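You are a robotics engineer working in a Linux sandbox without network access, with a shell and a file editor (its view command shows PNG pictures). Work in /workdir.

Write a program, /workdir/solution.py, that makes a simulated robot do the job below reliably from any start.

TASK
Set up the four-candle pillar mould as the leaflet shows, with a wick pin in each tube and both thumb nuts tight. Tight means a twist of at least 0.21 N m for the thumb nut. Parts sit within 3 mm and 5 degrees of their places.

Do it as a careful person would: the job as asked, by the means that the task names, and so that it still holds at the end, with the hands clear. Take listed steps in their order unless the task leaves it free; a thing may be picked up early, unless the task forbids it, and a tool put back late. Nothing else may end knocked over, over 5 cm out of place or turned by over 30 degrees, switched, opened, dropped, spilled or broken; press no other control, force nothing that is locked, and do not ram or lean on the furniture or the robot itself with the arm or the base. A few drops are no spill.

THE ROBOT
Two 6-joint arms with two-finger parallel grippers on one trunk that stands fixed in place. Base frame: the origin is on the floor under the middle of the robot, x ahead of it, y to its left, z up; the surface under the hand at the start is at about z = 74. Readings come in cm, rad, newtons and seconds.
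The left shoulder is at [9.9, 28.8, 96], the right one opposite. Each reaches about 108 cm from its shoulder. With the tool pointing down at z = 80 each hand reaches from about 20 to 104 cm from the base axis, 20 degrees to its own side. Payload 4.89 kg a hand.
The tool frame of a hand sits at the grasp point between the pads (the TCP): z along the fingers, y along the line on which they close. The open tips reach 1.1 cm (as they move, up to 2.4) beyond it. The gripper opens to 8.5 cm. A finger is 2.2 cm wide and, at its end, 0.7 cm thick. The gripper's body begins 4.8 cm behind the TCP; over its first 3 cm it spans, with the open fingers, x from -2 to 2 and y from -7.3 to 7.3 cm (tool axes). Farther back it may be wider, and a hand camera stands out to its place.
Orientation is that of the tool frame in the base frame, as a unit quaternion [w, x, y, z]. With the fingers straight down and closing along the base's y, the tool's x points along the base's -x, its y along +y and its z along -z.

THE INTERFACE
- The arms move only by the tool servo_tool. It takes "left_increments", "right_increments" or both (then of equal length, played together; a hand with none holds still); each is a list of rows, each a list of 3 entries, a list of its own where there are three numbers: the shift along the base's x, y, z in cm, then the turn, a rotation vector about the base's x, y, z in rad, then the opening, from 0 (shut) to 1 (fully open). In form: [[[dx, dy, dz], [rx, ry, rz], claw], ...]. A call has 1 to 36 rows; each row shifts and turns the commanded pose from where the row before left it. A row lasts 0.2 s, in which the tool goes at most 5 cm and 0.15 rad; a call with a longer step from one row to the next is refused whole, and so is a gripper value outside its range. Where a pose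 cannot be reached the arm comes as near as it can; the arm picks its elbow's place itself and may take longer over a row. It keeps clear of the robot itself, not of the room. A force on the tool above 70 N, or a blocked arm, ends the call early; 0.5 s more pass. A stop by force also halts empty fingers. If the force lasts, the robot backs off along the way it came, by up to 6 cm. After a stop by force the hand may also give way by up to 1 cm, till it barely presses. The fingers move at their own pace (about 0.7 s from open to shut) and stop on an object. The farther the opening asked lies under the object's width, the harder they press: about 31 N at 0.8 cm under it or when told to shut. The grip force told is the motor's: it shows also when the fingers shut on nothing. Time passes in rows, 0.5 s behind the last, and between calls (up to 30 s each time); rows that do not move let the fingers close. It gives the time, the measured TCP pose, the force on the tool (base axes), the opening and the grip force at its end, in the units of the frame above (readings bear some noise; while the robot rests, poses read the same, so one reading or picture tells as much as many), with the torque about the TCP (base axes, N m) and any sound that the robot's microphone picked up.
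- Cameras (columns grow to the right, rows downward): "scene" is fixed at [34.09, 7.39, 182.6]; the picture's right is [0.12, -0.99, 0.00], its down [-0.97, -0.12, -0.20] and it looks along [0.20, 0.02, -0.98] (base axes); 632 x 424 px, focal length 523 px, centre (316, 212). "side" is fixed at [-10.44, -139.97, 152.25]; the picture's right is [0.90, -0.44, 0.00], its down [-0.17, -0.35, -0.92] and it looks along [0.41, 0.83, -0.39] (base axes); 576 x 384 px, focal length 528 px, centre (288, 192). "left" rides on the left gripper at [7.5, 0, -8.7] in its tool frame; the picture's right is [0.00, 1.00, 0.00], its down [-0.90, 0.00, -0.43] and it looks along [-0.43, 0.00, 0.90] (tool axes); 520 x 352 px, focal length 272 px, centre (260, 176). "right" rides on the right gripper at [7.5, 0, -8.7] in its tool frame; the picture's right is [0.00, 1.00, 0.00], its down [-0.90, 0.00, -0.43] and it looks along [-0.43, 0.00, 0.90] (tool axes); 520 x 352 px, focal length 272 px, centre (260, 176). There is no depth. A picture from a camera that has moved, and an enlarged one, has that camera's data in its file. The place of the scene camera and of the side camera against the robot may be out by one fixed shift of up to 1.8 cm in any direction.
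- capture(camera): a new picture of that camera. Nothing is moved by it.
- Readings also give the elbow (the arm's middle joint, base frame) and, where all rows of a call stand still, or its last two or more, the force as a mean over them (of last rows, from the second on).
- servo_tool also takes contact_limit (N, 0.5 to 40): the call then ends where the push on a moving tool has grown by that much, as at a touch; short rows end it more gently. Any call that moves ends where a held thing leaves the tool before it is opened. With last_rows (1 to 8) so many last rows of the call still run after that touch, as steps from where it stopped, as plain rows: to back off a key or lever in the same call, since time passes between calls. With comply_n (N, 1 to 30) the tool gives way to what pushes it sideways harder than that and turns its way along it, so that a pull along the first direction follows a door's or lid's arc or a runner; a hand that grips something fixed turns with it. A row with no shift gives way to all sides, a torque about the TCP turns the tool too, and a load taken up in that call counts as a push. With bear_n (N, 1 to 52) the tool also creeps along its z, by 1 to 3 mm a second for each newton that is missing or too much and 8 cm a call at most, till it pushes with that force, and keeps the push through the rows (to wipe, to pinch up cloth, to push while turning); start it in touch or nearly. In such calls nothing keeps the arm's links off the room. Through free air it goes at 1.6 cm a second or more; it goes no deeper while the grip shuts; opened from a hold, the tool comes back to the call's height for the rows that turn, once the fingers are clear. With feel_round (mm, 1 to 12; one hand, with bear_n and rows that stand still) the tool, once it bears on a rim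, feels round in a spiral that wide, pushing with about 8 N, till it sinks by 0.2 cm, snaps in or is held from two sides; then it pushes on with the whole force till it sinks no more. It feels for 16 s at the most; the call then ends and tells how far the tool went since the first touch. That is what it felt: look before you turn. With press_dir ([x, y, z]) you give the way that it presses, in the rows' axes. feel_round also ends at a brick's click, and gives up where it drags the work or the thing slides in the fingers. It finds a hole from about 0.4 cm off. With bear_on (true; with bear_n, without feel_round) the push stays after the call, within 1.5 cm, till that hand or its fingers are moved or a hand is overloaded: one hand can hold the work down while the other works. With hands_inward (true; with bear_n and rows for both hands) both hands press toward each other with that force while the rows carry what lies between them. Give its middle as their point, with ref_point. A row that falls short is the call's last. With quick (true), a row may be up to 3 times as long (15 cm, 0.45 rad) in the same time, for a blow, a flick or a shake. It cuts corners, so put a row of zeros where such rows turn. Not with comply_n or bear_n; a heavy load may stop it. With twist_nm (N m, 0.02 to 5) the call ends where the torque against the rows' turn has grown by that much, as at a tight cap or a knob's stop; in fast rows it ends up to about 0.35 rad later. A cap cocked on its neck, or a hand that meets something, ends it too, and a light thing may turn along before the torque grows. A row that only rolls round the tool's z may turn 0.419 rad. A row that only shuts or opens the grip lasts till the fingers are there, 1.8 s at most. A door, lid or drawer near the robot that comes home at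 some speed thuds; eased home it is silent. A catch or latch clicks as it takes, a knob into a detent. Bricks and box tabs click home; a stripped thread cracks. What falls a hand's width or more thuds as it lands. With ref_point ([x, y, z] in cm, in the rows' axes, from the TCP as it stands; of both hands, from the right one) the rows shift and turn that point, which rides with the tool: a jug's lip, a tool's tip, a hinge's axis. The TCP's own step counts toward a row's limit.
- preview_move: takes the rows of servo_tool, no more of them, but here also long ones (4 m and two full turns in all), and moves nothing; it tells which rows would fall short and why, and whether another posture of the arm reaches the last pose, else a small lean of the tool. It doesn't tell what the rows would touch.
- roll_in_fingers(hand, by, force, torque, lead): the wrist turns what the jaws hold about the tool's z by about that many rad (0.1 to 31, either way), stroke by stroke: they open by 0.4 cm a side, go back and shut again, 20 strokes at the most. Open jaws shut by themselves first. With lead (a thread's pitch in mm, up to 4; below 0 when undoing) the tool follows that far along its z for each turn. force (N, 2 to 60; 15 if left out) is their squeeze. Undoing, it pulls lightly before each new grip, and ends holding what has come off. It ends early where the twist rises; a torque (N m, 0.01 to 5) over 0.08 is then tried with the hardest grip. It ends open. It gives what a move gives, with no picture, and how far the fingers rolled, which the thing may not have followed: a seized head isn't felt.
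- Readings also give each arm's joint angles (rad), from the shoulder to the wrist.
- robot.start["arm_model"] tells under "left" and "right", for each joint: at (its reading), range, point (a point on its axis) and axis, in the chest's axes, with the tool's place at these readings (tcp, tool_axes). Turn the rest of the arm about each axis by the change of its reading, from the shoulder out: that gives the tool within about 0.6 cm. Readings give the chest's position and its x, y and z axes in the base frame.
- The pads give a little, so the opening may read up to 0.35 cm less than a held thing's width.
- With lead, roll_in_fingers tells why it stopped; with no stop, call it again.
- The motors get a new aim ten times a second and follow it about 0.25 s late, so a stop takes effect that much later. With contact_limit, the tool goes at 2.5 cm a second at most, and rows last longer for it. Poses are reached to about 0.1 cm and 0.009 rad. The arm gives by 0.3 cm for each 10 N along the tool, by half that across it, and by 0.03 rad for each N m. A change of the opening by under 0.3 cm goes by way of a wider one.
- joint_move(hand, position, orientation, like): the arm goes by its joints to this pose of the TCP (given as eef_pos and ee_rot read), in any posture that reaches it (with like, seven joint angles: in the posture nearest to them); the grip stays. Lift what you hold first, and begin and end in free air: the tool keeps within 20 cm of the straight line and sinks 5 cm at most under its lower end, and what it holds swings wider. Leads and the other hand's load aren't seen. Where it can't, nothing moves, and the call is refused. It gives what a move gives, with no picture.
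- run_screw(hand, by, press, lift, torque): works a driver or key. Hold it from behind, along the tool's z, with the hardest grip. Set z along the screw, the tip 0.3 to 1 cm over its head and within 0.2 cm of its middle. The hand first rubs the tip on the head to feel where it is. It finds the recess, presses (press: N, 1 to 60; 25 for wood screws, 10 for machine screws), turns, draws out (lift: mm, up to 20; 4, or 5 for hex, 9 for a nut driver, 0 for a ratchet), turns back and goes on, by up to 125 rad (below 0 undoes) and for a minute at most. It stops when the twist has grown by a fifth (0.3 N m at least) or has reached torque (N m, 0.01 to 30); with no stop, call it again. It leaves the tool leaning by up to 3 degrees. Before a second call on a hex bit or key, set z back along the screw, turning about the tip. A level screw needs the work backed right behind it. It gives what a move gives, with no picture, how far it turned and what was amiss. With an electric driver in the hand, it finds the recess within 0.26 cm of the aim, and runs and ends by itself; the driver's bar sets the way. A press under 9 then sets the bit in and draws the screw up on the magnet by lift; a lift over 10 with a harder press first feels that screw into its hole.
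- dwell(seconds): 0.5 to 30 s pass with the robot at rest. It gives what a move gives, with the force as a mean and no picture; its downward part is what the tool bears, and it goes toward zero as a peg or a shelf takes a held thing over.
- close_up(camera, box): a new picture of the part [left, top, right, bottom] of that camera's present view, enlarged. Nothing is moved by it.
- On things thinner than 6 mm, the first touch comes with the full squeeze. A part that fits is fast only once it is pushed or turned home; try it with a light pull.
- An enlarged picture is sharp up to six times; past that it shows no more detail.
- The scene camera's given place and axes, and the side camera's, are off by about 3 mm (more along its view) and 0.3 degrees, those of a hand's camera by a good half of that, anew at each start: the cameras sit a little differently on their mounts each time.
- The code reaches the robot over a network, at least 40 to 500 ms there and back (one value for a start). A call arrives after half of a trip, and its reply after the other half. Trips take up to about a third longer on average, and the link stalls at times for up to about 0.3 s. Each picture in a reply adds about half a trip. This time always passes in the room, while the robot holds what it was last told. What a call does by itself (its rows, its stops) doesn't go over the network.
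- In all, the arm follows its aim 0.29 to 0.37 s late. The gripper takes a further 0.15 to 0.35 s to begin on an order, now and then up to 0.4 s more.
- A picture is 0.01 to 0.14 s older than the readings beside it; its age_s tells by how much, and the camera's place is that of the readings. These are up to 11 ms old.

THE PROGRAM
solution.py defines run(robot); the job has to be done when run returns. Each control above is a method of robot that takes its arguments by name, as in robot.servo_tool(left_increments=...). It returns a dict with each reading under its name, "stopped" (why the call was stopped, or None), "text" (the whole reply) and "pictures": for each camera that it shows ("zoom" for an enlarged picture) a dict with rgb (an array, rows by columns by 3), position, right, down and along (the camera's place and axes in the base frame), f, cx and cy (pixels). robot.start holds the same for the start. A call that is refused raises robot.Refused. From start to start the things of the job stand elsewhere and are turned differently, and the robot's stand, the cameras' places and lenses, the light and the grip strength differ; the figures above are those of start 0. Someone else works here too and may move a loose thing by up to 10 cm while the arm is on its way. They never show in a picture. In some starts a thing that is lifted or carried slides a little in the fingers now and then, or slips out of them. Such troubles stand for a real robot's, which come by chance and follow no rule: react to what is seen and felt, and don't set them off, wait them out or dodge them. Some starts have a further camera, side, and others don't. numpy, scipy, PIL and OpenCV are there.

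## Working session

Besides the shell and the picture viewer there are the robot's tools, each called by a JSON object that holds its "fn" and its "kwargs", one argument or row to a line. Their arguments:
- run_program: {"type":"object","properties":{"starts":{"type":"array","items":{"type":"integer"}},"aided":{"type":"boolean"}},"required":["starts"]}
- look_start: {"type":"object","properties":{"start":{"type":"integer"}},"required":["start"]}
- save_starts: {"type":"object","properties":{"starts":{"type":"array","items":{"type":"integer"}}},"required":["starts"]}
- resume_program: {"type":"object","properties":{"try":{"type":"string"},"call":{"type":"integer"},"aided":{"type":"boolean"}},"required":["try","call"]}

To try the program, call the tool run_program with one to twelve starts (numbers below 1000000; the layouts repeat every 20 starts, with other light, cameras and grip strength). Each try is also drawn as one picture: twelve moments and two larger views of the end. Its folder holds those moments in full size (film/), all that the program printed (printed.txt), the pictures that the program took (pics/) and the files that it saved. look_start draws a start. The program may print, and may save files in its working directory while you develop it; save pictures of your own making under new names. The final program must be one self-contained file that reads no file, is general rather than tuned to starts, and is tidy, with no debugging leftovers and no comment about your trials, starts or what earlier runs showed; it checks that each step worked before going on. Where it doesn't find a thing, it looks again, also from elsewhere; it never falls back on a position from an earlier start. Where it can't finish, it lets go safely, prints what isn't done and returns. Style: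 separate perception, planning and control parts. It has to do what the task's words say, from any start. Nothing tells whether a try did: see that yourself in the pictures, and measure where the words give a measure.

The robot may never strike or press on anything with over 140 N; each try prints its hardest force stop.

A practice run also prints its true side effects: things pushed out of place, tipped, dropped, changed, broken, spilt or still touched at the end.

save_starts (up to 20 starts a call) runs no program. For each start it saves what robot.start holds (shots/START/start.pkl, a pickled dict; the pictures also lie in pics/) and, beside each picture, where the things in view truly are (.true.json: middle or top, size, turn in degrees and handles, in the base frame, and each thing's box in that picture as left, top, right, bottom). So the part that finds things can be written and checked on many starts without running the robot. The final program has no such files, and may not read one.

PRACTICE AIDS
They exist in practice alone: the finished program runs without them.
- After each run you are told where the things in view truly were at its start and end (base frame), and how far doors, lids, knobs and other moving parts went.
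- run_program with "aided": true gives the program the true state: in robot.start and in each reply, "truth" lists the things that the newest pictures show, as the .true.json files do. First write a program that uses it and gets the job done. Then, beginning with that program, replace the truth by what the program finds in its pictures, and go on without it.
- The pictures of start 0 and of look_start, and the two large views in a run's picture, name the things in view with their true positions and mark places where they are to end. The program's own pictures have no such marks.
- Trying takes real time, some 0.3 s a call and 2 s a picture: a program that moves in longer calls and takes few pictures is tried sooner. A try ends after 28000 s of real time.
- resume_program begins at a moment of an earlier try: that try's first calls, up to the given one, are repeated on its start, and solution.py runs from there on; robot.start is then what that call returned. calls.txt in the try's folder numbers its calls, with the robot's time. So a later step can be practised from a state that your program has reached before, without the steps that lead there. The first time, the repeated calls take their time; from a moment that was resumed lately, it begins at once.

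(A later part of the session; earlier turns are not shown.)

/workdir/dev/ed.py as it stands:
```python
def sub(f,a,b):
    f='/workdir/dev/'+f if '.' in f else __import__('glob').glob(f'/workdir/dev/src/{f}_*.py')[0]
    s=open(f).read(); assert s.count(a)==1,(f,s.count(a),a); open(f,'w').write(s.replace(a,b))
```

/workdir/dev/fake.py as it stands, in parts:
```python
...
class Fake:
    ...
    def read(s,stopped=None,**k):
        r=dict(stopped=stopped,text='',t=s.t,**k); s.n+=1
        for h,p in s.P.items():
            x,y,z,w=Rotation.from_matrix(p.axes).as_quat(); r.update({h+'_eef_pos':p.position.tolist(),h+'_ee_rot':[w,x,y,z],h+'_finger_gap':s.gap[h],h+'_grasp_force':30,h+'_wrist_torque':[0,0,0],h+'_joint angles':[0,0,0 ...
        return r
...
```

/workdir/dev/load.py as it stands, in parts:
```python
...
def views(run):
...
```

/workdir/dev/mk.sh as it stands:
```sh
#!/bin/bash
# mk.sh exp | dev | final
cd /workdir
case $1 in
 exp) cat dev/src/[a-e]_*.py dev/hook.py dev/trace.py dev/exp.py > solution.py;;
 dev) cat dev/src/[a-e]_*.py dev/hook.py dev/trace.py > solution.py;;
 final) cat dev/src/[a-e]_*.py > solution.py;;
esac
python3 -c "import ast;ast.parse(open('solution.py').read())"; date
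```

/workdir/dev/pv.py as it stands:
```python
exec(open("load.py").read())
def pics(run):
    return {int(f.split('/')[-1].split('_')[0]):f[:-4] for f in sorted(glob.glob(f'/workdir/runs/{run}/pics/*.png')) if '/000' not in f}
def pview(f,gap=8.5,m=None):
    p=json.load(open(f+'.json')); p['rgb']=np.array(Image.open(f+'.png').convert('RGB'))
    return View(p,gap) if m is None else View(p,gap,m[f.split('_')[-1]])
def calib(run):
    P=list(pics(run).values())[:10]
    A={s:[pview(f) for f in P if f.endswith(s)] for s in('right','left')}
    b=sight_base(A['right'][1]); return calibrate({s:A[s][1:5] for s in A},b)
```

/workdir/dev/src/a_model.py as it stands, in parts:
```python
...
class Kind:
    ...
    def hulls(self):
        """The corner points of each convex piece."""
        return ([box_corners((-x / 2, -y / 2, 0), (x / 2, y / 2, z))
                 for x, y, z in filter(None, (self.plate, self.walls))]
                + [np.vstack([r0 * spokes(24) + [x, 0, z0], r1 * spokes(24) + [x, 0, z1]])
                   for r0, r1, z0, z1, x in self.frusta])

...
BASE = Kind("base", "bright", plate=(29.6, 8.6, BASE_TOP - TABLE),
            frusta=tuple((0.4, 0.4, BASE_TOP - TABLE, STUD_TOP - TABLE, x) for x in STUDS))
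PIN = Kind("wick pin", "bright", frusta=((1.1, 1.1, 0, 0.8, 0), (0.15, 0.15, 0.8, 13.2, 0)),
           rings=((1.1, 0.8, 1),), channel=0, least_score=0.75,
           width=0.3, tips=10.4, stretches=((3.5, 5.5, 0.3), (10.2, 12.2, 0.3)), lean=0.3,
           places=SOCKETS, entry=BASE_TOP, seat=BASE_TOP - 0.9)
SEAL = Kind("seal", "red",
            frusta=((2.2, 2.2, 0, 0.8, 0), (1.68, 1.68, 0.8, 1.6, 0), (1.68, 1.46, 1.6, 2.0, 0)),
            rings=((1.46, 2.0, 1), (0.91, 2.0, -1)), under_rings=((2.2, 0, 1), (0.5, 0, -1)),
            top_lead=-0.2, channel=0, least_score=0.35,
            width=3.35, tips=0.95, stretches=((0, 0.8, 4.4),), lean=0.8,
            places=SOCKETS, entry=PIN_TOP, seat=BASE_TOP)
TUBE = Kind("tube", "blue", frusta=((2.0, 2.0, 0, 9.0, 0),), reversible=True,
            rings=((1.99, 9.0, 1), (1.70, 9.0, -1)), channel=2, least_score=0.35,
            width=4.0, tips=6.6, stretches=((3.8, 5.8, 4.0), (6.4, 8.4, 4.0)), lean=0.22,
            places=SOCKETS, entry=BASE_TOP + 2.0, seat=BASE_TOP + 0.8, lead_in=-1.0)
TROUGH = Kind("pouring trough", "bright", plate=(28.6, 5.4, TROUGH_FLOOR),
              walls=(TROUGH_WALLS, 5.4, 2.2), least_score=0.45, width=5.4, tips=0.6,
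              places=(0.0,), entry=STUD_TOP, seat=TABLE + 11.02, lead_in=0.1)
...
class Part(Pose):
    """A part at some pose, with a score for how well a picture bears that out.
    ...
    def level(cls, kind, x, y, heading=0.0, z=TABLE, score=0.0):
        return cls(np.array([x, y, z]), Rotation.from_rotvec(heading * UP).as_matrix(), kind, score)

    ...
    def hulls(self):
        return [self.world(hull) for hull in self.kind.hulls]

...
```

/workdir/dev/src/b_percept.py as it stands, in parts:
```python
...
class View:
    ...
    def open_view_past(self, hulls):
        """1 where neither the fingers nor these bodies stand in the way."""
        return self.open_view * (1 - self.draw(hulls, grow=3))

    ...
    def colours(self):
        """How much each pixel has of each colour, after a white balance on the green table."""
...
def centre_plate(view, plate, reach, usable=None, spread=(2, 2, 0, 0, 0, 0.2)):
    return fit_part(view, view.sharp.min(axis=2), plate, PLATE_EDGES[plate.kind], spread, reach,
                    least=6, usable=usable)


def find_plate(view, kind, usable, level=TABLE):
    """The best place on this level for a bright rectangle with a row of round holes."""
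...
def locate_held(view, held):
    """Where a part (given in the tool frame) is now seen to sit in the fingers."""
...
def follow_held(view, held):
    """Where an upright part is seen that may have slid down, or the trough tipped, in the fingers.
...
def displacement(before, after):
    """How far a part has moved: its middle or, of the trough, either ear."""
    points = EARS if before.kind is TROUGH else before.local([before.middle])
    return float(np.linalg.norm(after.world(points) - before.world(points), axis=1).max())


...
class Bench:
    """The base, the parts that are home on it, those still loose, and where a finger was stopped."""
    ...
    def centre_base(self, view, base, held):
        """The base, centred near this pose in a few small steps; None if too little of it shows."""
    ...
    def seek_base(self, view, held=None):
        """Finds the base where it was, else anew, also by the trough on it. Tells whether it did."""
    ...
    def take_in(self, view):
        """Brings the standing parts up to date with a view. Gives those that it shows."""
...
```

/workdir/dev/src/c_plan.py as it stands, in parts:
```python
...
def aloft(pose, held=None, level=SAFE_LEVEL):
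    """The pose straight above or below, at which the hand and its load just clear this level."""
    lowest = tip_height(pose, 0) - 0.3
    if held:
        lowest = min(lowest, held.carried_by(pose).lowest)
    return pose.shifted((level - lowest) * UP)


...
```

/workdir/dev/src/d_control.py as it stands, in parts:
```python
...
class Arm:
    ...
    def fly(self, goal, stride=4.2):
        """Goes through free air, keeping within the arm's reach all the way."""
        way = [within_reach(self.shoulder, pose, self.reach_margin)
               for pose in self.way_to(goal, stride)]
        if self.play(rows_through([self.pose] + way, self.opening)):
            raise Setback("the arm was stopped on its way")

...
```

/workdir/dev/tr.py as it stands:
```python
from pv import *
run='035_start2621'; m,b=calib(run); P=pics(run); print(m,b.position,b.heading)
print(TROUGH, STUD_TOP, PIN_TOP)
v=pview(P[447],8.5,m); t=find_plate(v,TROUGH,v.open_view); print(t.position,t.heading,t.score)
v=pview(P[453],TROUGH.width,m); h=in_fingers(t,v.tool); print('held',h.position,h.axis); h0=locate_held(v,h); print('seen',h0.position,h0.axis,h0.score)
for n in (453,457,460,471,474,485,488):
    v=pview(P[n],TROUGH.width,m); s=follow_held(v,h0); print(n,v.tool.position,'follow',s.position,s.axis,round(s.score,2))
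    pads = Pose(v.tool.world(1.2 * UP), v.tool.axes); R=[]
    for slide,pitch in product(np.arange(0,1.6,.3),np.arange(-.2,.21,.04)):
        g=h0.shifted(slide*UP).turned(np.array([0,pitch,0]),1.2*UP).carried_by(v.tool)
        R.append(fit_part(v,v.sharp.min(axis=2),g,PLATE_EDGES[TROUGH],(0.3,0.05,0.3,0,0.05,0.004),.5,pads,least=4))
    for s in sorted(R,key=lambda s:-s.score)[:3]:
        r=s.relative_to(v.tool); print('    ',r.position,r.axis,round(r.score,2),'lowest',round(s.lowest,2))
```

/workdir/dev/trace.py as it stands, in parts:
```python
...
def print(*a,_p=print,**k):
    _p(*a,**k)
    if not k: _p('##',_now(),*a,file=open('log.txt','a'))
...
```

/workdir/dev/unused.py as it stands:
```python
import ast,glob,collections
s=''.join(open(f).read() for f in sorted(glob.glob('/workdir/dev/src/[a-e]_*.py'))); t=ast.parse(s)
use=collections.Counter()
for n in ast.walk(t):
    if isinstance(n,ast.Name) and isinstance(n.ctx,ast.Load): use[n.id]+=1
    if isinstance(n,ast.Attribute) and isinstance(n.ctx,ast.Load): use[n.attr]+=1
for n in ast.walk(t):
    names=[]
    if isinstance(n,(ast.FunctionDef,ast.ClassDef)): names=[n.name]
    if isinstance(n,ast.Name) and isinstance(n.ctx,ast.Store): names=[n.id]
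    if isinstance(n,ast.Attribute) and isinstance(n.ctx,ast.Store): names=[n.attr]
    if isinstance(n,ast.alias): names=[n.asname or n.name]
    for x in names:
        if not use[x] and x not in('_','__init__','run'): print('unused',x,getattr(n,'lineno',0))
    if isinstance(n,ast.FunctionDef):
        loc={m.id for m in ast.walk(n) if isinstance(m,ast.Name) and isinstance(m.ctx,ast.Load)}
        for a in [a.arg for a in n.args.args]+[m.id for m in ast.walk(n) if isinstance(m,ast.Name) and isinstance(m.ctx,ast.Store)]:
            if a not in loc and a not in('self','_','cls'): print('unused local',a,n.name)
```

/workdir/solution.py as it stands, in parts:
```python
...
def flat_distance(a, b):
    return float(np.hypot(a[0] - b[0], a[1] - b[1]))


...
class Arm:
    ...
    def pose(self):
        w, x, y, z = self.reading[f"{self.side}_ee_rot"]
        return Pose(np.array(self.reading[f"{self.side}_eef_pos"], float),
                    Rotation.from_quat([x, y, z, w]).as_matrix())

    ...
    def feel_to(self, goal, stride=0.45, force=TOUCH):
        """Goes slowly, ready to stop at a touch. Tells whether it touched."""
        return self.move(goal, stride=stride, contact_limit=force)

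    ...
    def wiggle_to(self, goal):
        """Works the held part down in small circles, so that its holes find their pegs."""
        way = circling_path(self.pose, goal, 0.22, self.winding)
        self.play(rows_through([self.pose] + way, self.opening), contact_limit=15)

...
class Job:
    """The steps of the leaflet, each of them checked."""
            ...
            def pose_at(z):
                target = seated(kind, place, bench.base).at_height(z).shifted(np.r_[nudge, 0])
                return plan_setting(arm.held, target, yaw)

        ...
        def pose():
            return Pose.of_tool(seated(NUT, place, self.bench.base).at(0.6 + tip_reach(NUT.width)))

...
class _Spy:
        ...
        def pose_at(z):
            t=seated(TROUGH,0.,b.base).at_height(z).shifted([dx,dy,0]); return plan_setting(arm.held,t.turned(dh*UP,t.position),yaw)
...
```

```bash
cd /workdir/dev; cat > tr2.py <<'E'
from pv import *
import os
cv2.setNumThreads(1)
for run in [r for r in sorted(glob.glob('../runs/02[458]*')+glob.glob('../runs/034*')) if os.path.exists(r+'/rec.pkl')]:
    out=[]; t=time.time()
    for n,v in views(run).items():
        if v.held and v.held.kind is TROUGH:
            if v.blur==0: v.blur=.2
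            if v.label=='pick': h0=locate_held(v,v.held); out.append('P%.2f/%.2f'%(h0.score,displacement(v.held,h0)))
            else: s=follow_held(v,h0); out.append('%.2f/%.2f'%(s.score,displacement(h0,s)))
    print(run[8:],*out,flush=True)
E
(timeout 200 python3 tr2.py > /tmp/tr2.txt 2>&1 &) ; cat > sb.py <<'E'
from pv import *
run='035_start2621'; m,b=calib(run); P=pics(run)
B=Bench(b); B.home={(k,p) for k in (PIN,SEAL,TUBE) for p in k.places}
true=Part.level(BASE,62.45,-.5,np.radians(113.3))
for n in (501,503,505,507):
    v=pview(P[n],8.5,m); B.base=b
    c=B.centre_base(v,true,None); print(n,'true->',c and (c.position,np.degrees(c.heading),c.score))
    for p in [centre_plate(v, b, 1.5), find_plate(v, BASE, v.open_view),find_plate(v, TROUGH, v.open_view, TROUGH.seat)]: print('    ',p.position,np.degrees(p.heading),p.score)
    t=time.time(); print('   seek',B.seek_base(v),B.base.position,np.degrees(B.base.heading),B.base.score,time.time()-t)
    B.base=c or true; B.loose=[]; print('   ',[(p.kind.name,p.position,np.degrees(p.heading),p.score) for p in B.take_in(v) if p.kind is TROUGH])
E
python3 sb.py; sleep 25; cat /tmp/tr2.txt
```

```text
501 true-> (array([62.502, -0.477, 74.   ]), np.float64(113.24916765045961), 0.9736842105263158)
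     [68.526 -0.364 74.   ] 87.85767866037713 0.10526315789473684
     [70.785 -1.968 74.   ] 116.62338001271485 0.125
     [68.901 -7.344 85.02 ] 1.8184411283862445 0.07878787878787878
   seek False [68.117 -1.05  74.   ] 90.03398764391481 0.0 0.4163784980773926
    []
503 true-> (array([62.485, -0.507, 74.   ]), np.float64(113.31483952182299), 0.98)
     [68.588 -0.558 74.   ] 88.07714672121372 0.09210526315789473
     [70.62  -2.085 74.   ] 115.44250041769752 0.15789473684210525
     [60.222  2.797 85.02 ] 111.49400110479053 0.22413793103448276
   seek False [68.117 -1.05  74.   ] 90.03398764391481 0.0 0.4455289840698242
    []
505 true-> (array([62.492, -0.531, 74.   ]), np.float64(113.30491106223063), 1.0)
     [68.075 -0.333 74.   ] 91.54795451150518 0.11842105263157894
     [69.93  -2.322 74.   ] 107.52416114965739 0.4144736842105263
     [47.22  15.191 85.02 ] 90.01905612387081 0.08372093023255814
   seek False [68.117 -1.05  74.   ] 90.03398764391481 0.0 0.5181610584259033
    []
507 true-> (array([62.509, -0.475, 74.   ]), np.float64(113.07525131218043), 0.6333333333333333)
     [68.135 -0.341 74.   ] 89.92677959820888 0.13157894736842105
     [69.927 -2.502 74.   ] 110.90680173989843 0.23684210526315788
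     [62.411 -0.446 85.02 ] 111.622928386479 0.32222222222222224
   seek False [68.117 -1.05  74.   ] 90.03398764391481 0.0 0.5204579830169678
    [('pouring trough', array([71.052, -2.588, 74.   ]), np.float64(107.25686147189346), 0.4537037037037037)]
024_start33 P0.85/0.13 0.76/0.02 0.83/0.13
024_start35 P0.86/0.19 0.74/0.03 0.79/0.09
024_start37 P0.80/0.23 0.90/0.06 0.83/0.15
024_start49 P0.80/0.19 0.71/0.02 0.83/0.20
025_start105 P0.77/0.19 0.72/0.02 0.70/0.26
025_start38 P0.85/0.14 0.83/0.03 0.77/0.10
025_start39 P0.67/0.25 0.68/0.08 0.71/0.20
025_start40 P0.89/0.13 P0.88/0.12 0.91/0.02 0.82/0.09
025_start43 P0.72/0.17 0.83/0.09 0.78/0.07
025_start44 P0.86/0.13 0.73/0.02 0.79/0.09
025_start46 P0.87/0.10 0.80/0.04 0.82/0.04
025_start72 P0.57/0.18 0.68/0.08 0.70/0.14
028_start1412 P0.68/0.46 0.75/0.13 0.74/0.42
028_start1501 P0.84/0.07 0.83/0.01 0.78/0.11
028_start1523
028_start1545 P0.82/0.19 0.81/0.04 0.82/0.15
028_start1566
028_start1584 P0.88/0.15 0.74/0.03 0.81/0.12
028_start1613 P0.82/0.24 0.80/0.03 0.80/0.10
028_start1637 P0.88/0.10 0.91/0.05 0.86/0.02
034_start1523 P0.85/0.17 0.75/0.06 0.65/0.10
034_start1566 P0.82/0.18 0.80/0.04 0.75/0.12
034_start1708 P0.85/0.17 0.85/0.06 0.86/0.14
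034_start1729 P0.82/0.24 0.71/0.05 0.75/0.18
034_start1750 P0.84/0.20 0.75/0.06 0.80/0.20
034_start1771 P0.87/0.13 0.79/0.03 0.75/0.07
```

```bash
cd /workdir/dev; cat > p2.py <<'E'
from ed import sub
sub('b','''        plates = [centre_plate(view, self.base, 1.5), find_plate(view, BASE, view.open_view)]
''','''        plates = [centre_plate(view, self.base, 1.5), find_plate(view, BASE, view.open_view)]
        uncovered = (1 - view.colours["red"]) * (1 - view.colours["blue"])
        for likeness in ([], find_plate(view, TROUGH, view.open_view).hulls()):
            plates.append(find_plate(view, BASE, uncovered * view.open_view_past(likeness)))
''')
sub('d','''        """Brings the load to a pose above everything, low over the table, so that it can't fall far."""''','''        """Brings the load to a pose above everything: gently, and low, so that it can't fall far."""''')
sub('d','self.fly(aloft(goal, self.held, level), 3.6)','self.fly(aloft(goal, self.held, level), 2.6)')
sub('e','''            if not caught:
                break
        return not caught
''','''            if not caught:
                return True
        return False
''')
sub('e','''        for _ in range(2):
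            if caught:''','''        for _ in range(3):
            if caught:''')
E
python3 p2.py; python3 sb.py | grep seek; cat /tmp/tr2.txt | tail -7; sed -n 60,140p fake.py
```

```text
   seek False [68.117 -1.05  74.   ] 90.03398764391481 0.0 0.8903346061706543
   seek False [68.117 -1.05  74.   ] 90.03398764391481 0.0 1.03006911277771
   seek True [62.503 -0.552 74.   ] 113.29923217742288 1.0 1.1941123008728027
   seek False [68.117 -1.05  74.   ] 90.03398764391481 0.0 1.2438750267028809
034_start1771 P0.87/0.13 0.79/0.03 0.75/0.07
034_start1794 P0.77/0.16 0.79/0.01 0.74/0.18
034_start1815 P0.79/0.24 0.69/0.11 0.69/0.17
034_start1836 P0.78/0.17 0.70/0.09 0.79/0.04
034_start1858 P0.69/0.23 0.81/0.04 0.72/0.04
034_start1879 P0.78/0.13 0.75/0.03 0.77/0.14
034_start1882 P0.82/0.25 0.81/0.03 0.82/0.21
            if np.linalg.norm(sh)>0 and q.position[2]<105:
                for c in s.parts+s.home+[s.base]:
                    if flat_distance(c.middle,q.position)<32:
                        r=clearance(q,gripper_boxes(s.gap[h]),c.surface())
                        if r<0.15 and (c.kind,round(r,1),s.n) not in s.said: s.said.add((c.kind,round(r,1),s.n)); print('   CLOSE',s.n,c.kind.name,'%.2f'%r,q.position.round(1),np.degrees(q.tool_angles).round(),s.held and s.held[1].kind.name)
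            if not(s.held and s.held[0]==h):
                s.gap[h]=op*8.5
                if op==0 and s.held:
                    c=s.held[1].carried_by(s.P[s.held[0]]); print('   handover',c.kind.name,q.local(c.waist),np.degrees(q.tool_angles).round(),np.degrees(s.P[s.held[0]].tool_angles).round()); s.held=(h,c.relative_to(q)); s.gap[h]=2*c.kind.radius
                elif op==0:
                    for c in s.parts:
                        l=q.local([c.at(z) for z in np.linspace(0,c.kind.height,40)])
                        if ((abs(l[:,0])<1.1)&(abs(l[:,1])<1)&(l[:,2]<2.4)&(l[:,2]>0)).any():
                            s.parts.remove(c); s.held=(h,c.relative_to(q)); s.gap[h]=c.kind.width; break
        return s.read()
    def roll_in_fingers(s,hand,by,torque,lead):
        json.dumps([by,torque,lead]); assert .1<=abs(by)<=31
        if s.held: L=s.held[1].carried_by(s.P[hand]); s.home.append(replace(L,position=np.r_[L.position[:2],NUT.seat])); s.held=None
        key=int(s.P[hand].position[1]>s.base.position[1]); a=s.turned.get(key,0); d=min(by,18,35.1-a); s.turned[key]=a+d; s.gap[hand]=4.4; s.t+=3*abs(d)
        return s.read('the twist at the wrist rose to the torque asked for' if a+d>35 else None,**{'fingers rolled':d})
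class V:
    def __init__(s,arm): s.tool=arm.pose
def take_in(b,v):
    near=lambda p:flat_distance(p.position,v.tool.position)<25
    b.loose=[p for p in b.loose if p.stray or not near(p) or any(flat_distance(p.position,q.position)<1 for q in F.parts)]
    seen=[replace(p,stray=False) for p in F.parts if p.stands_on_table and near(p)]
    for p in seen: b.note(p)
    return seen
def survey(j):
    j.bench=Bench(F.base); j.bench.loose=list(F.parts[:-1]); j.focus=F.base.position; j.park(j.arms['left'])
Arm.look=lambda a:V(a); Bench.take_in=take_in; Bench.follow_base=Bench.seek_base=lambda *a:True; Job.survey=survey
sits_home=lambda v,p:any(q.kind is p.kind and flat_distance(q.position,p.position)<.3 for q in F.home)
locate_held=lambda v,h:replace(h,score=.9)
find_stray=lambda vs,k,known,c:next((replace(p,stray=True) for p in F.parts if p.kind is k and flat_distance(p.middle,c)<22 and not any(flat_distance(p.middle,q.middle)<1 for q in known)),None)
for a in sys.argv[2:]:
    t=time.time()
    try: F=Fake(int(a),int(a),float(sys.argv[1]))
    except SystemExit: continue
    try: run(F)
    except Exception: traceback.print_exc()
    print('== layout',a,'home',len(F.home),'calls',F.n,'t %.0f'%F.t,'real %.0f'%(time.time()-t),flush=True)
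```

```bash
cd /workdir/dev; cat > fake2.py <<'E'
src=open('fake.py').read().replace("for a in sys.argv[2:]:","""_lo=Job.lower; _seen=set()
def lo(j,pose_at):
    k=j.arm.held.kind
    if k not in _seen:
        _seen.add(k); j.arm.feel_to(pose_at(k.entry-.3))
        if k is TROUGH: j.arm.wiggle_to(pose_at(k.entry-.9))
        print('   forced catch',k.name); return False
    return _lo(j,pose_at)
Job.lower=lo
_bo=Job.back_out
def bo(j):
    p=j.arm.pose; _bo(j); print('   backed',j.arm.pose.position-p.position,j.arm.pose.tool_angles-p.tool_angles)
Job.back_out=bo
for a in sys.argv[2:]:""")
exec(src)
E
(timeout 100 python3 fake.py 0.005 7 > /tmp/f1.txt 2>&1 &); timeout 100 python3 fake2.py 0 3; sleep 6; cat /tmp/f1.txt; python3 unused.py; awk 'length>105' src/*.py; ./mk.sh final; rm -rf src_037; cp -r src src_037; cp ../solution.py final_037.py; diff final_035.py final_037.py
```

```text
   forced catch wick pin
   backed [0. 0. 1.] [0. 0. 0.]
   forced catch seal
   backed [0. 0. 1.] [0. 0. 0.]
   forced catch tube
   backed [0. 0. 1.] [0. 0. 0.]
   forced catch pouring trough
== layout 3 home 12 calls 218 t 460 real 3
Traceback (most recent call last):
  File "/workdir/dev/fake.py", line 98, in <module>
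    try: run(F)
         ~~~^^^
  File "<string>", line 2142, in run
  File "<string>", line 2119, in work
  File "<string>", line 2109, in persist
  File "<string>", line 2119, in <lambda>
  File "<string>", line 2057, in advance
  File "<string>", line 2030, in fit
  File "<string>", line 2012, in insert
  File "<string>", line 1989, in back_out
  File "<string>", line 1837, in draw_out
  File "<string>", line 1580, in feel_to
  File "<string>", line 1550, in move
  File "<string>", line 1544, in play
  File "<string>", line 1544, in <genexpr>
  File "<string>", line 1527, in servo
  File "/workdir/dev/fake.py", line 52, in servo_tool
    assert min(L.lowest,tip_height(q,3))>floor-.3
           ^^^^^^^^^^^^^^^^^^^^^^^^^^^^^^^^^^^^^^
AssertionError
Trying again: the wick pin slipped out of the fingers.
   set down wick pin slant 12 [-0. 60. -0.] h -0.1
== layout 7 home 12 calls 222 t 484 real 4
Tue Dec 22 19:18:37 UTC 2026
112a113
> EARS = np.array([[x, 0, 0] for x in STUDS])
903a905
> PAD_MIDDLE = 1.2 * UP
909c911
<     pads = Pose(view.tool.world(1.2 * UP), view.tool.axes)
---
>     pads = Pose(view.tool.world(PAD_MIDDLE), view.tool.axes)
912c914
<         spread = (0.1, 0.02, 0.3, 0, 0.01, 0.002)
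---
>         spread = (0.1, 0.02, 0.3, 0, 0.03, 0.002)
923c925
<     """Where an upright part is seen that may have slid a good way down in the fingers.
---
>     """Where an upright part is seen that may have slid down, or the trough tipped, in the fingers.
926a929,930
>     slips = (product((0, 0.5, 1.0), np.linspace(-0.15, 0.15, 7)) if held.kind is TROUGH
>              else product(np.arange(0, 2.8, 0.25), [0]))
928,929c932,933
<     for slide in np.arange(0, 2.8, 0.25):
<         guess = held.shifted(-slide * held.axis)
---
>     for slide, pitch in slips:
>         guess = held.shifted(-slide * held.axis).turned(np.array([0, pitch, 0]), PAD_MIDDLE)
934a939,944
> def displacement(before, after):
>     """How far a part has moved: its middle or, of the trough, either ear."""
>     points = EARS if before.kind is TROUGH else before.local([before.middle])
>     return float(np.linalg.norm(after.world(points) - before.world(points), axis=1).max())
> 
> 
1023a1034,1036
>         uncovered = (1 - view.colours["red"]) * (1 - view.colours["blue"])
>         for likeness in ([], find_plate(view, TROUGH, view.open_view).hulls()):
>             plates.append(find_plate(view, BASE, uncovered * view.open_view_past(likeness)))
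1138a1152,1159
> def circling_path(start, goal, radius, winding):
>     """Poses on three small turns round the straight way."""
>     shares = np.linspace(0, 1, 33)[1:]
>     radii, angles = radius * np.minimum(8 * np.minimum(shares, 1 - shares), 1), 6 * np.pi * shares
>     return [pose.shifted([r * np.cos(angle), r * np.sin(angle), 0])
>             for pose, r, angle in zip(poses_between(start, goal, shares, winding), radii, angles)]
> 
> 
1551c1572
<         """Brings the load to a pose above everything, low over the table, so that it can't fall far."""
---
>         """Brings the load to a pose above everything: gently, and low, so that it can't fall far."""
1554c1575
<         self.fly(aloft(goal, self.held, level), 3.6)
---
>         self.fly(aloft(goal, self.held, level), 2.6)
1579a1601,1605
>     def wiggle_to(self, goal):
>         """Works the held part down in small circles, so that its holes find their pegs."""
>         way = circling_path(self.pose, goal, 0.22, self.winding)
>         self.play(rows_through([self.pose] + way, self.opening), contact_limit=15)
> 
1808c1834
<     def draw_out(self, height):
---
>     def draw_out(self, goal):
1811c1837
<         if arm.feel_to(arm.pose.shifted(height * UP), force=12):
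---
>         if arm.feel_to(goal, force=12):
1888c1914
<         self.draw_out(2.5)
---
>         self.draw_out(self.arm.pose.shifted(2.5 * UP))
1902c1928
<         elif seen.score > 0.4 and np.linalg.norm(seen.middle - before.middle) > 0.3:
---
>         elif seen.score > 0.4 and displacement(before, seen) > 0.3:
1904a1931,1943
>     def thread_ears(self, pose_at):
>         """Starts the trough on both studs. An ear that stays on top tips it in the fingers."""
>         arm = self.arm
>         caught = arm.feel_to(pose_at(TROUGH.entry - 0.9), 0.15, 3)
>         for _ in range(3):
>             if caught:
>                 arm.wiggle_to(pose_at(TROUGH.entry - 0.9))
>             self.check_hold(arm.look())
>             caught = arm.load.world(EARS)[:, 2].max() > TROUGH.entry - 0.55
>             if not caught:
>                 return True
>         return False
> 
1907a1947,1948
>         if kind is TROUGH and not self.thread_ears(pose_at):
>             return False
1938a1980,1990
>     def back_out(self):
>         """Lifts a part off the place where it caught, till it is seen to hang clear."""
>         arm, kind = self.arm, self.arm.held.kind
>         for _ in range(4):
>             if kind is TROUGH:
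>                 self.check_hold(arm.look())
>             if arm.load.lowest > kind.entry + 0.3:
>                 return
>             clear = arm.load.at_height(max(kind.entry, arm.load.position[2]) + 0.7)
>             self.draw_out(plan_setting(arm.held, clear, arm.pose.tool_angles[0]))
> 
1960c2012
<             self.draw_out(max(kind.entry - arm.load.position[2], 0) + 0.7)
---
>             self.back_out()Traceback (most recent call last):
  File "<string>", line 111, in <module>
  File "<string>", line 2142, in run
  File "<string>", line 2119, in work
  File "<string>", line 2109, in persist
  File "<string>", line 2119, in <lambda>
  File "<string>", line 2057, in advance
  File "<string>", line 2030, in fit
  File "<string>", line 2012, in insert
  File "<string>", line 105, in bo
  File "<string>", line 1989, in back_out
  File "<string>", line 1837, in draw_out
  File "<string>", line 1580, in feel_to
  File "<string>", line 1550, in move
  File "<string>", line 1544, in play
  File "<string>", line 1544, in <genexpr>
  File "<string>", line 1527, in servo
  File "<string>", line 52, in servo_tool
AssertionError
```

```bash
cd /workdir/dev; python3 - <<'E'
from ed import sub
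sub('b','''        options.append((seen.score - flat_distance(seen.position, guess.position) - 0.1 * slide, seen))
''','''        doubt = flat_distance(seen.position, guess.position) + 0.1 * (slide + abs(pitch))
        options.append((seen.score - doubt, seen))
''')
E
(timeout 100 python3 fake.py 0.005 7 > /tmp/f1.txt 2>&1 &); timeout 100 python3 fake2.py 0 3; python3 tr.py | grep follow; cat /tmp/f1.txt; python3 unused.py; awk 'length>105' src/*.py; ./mk.sh final; rm -rf src_037; cp -r src src_037; cp ../solution.py final_037.py
```

```text
   forced catch wick pin
   backed [0. 0. 1.] [0. 0. 0.]
   forced catch seal
   backed [0. 0. 1.] [0. 0. 0.]
   forced catch tube
   backed [0. 0. 1.] [0. 0. 0.]
   forced catch pouring trough
   backed [0.  0.  1.6] [0. 0. 0.]
   forced catch spacer sleeve
   backed [0. 0. 1.] [0. 0. 0.]
   forced catch thumb nut
   backed [0. 0. 1.] [0. 0. 0.]
Done: all parts are home, and both thumb nuts bear at least 0.26 N m.
== layout 3 home 17 calls 350 t 900 real 5
453 [78.519  0.616 76.566] follow [0.013 0.015 2.581] [ 0.013 -0.006 -1.   ] 0.88
457 [77.013 -0.886 93.601] follow [0.003 0.012 2.597] [ 0.015 -0.006 -1.   ] 0.78
460 [68.112 -1.085 92.432] follow [0.011 0.007 2.556] [ 0.007 -0.006 -1.   ] 0.7
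471 [56.512 -1.054 93.714] follow [-0.055  0.018  2.913] [ 0.126 -0.005 -0.992] 0.79
474 [68.064 -0.868 92.474] follow [-0.078 -0.002  2.94 ] [ 0.128 -0.006 -0.992] 0.78
485 [56.992 -1.015 93.749] follow [-0.267  0.019  3.053] [ 0.309 -0.005 -0.951] 0.73
488 [68.191 -0.837 92.416] follow [-0.275  0.024  3.057] [ 0.309 -0.005 -0.951] 0.62
Trying again: the wick pin slipped out of the fingers.
   set down wick pin slant 12 [-0. 60. -0.] h -0.1
Done: all parts are home, and both thumb nuts bear at least 0.26 N m.
== layout 7 home 17 calls 335 t 892 real 6
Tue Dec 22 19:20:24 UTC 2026
```

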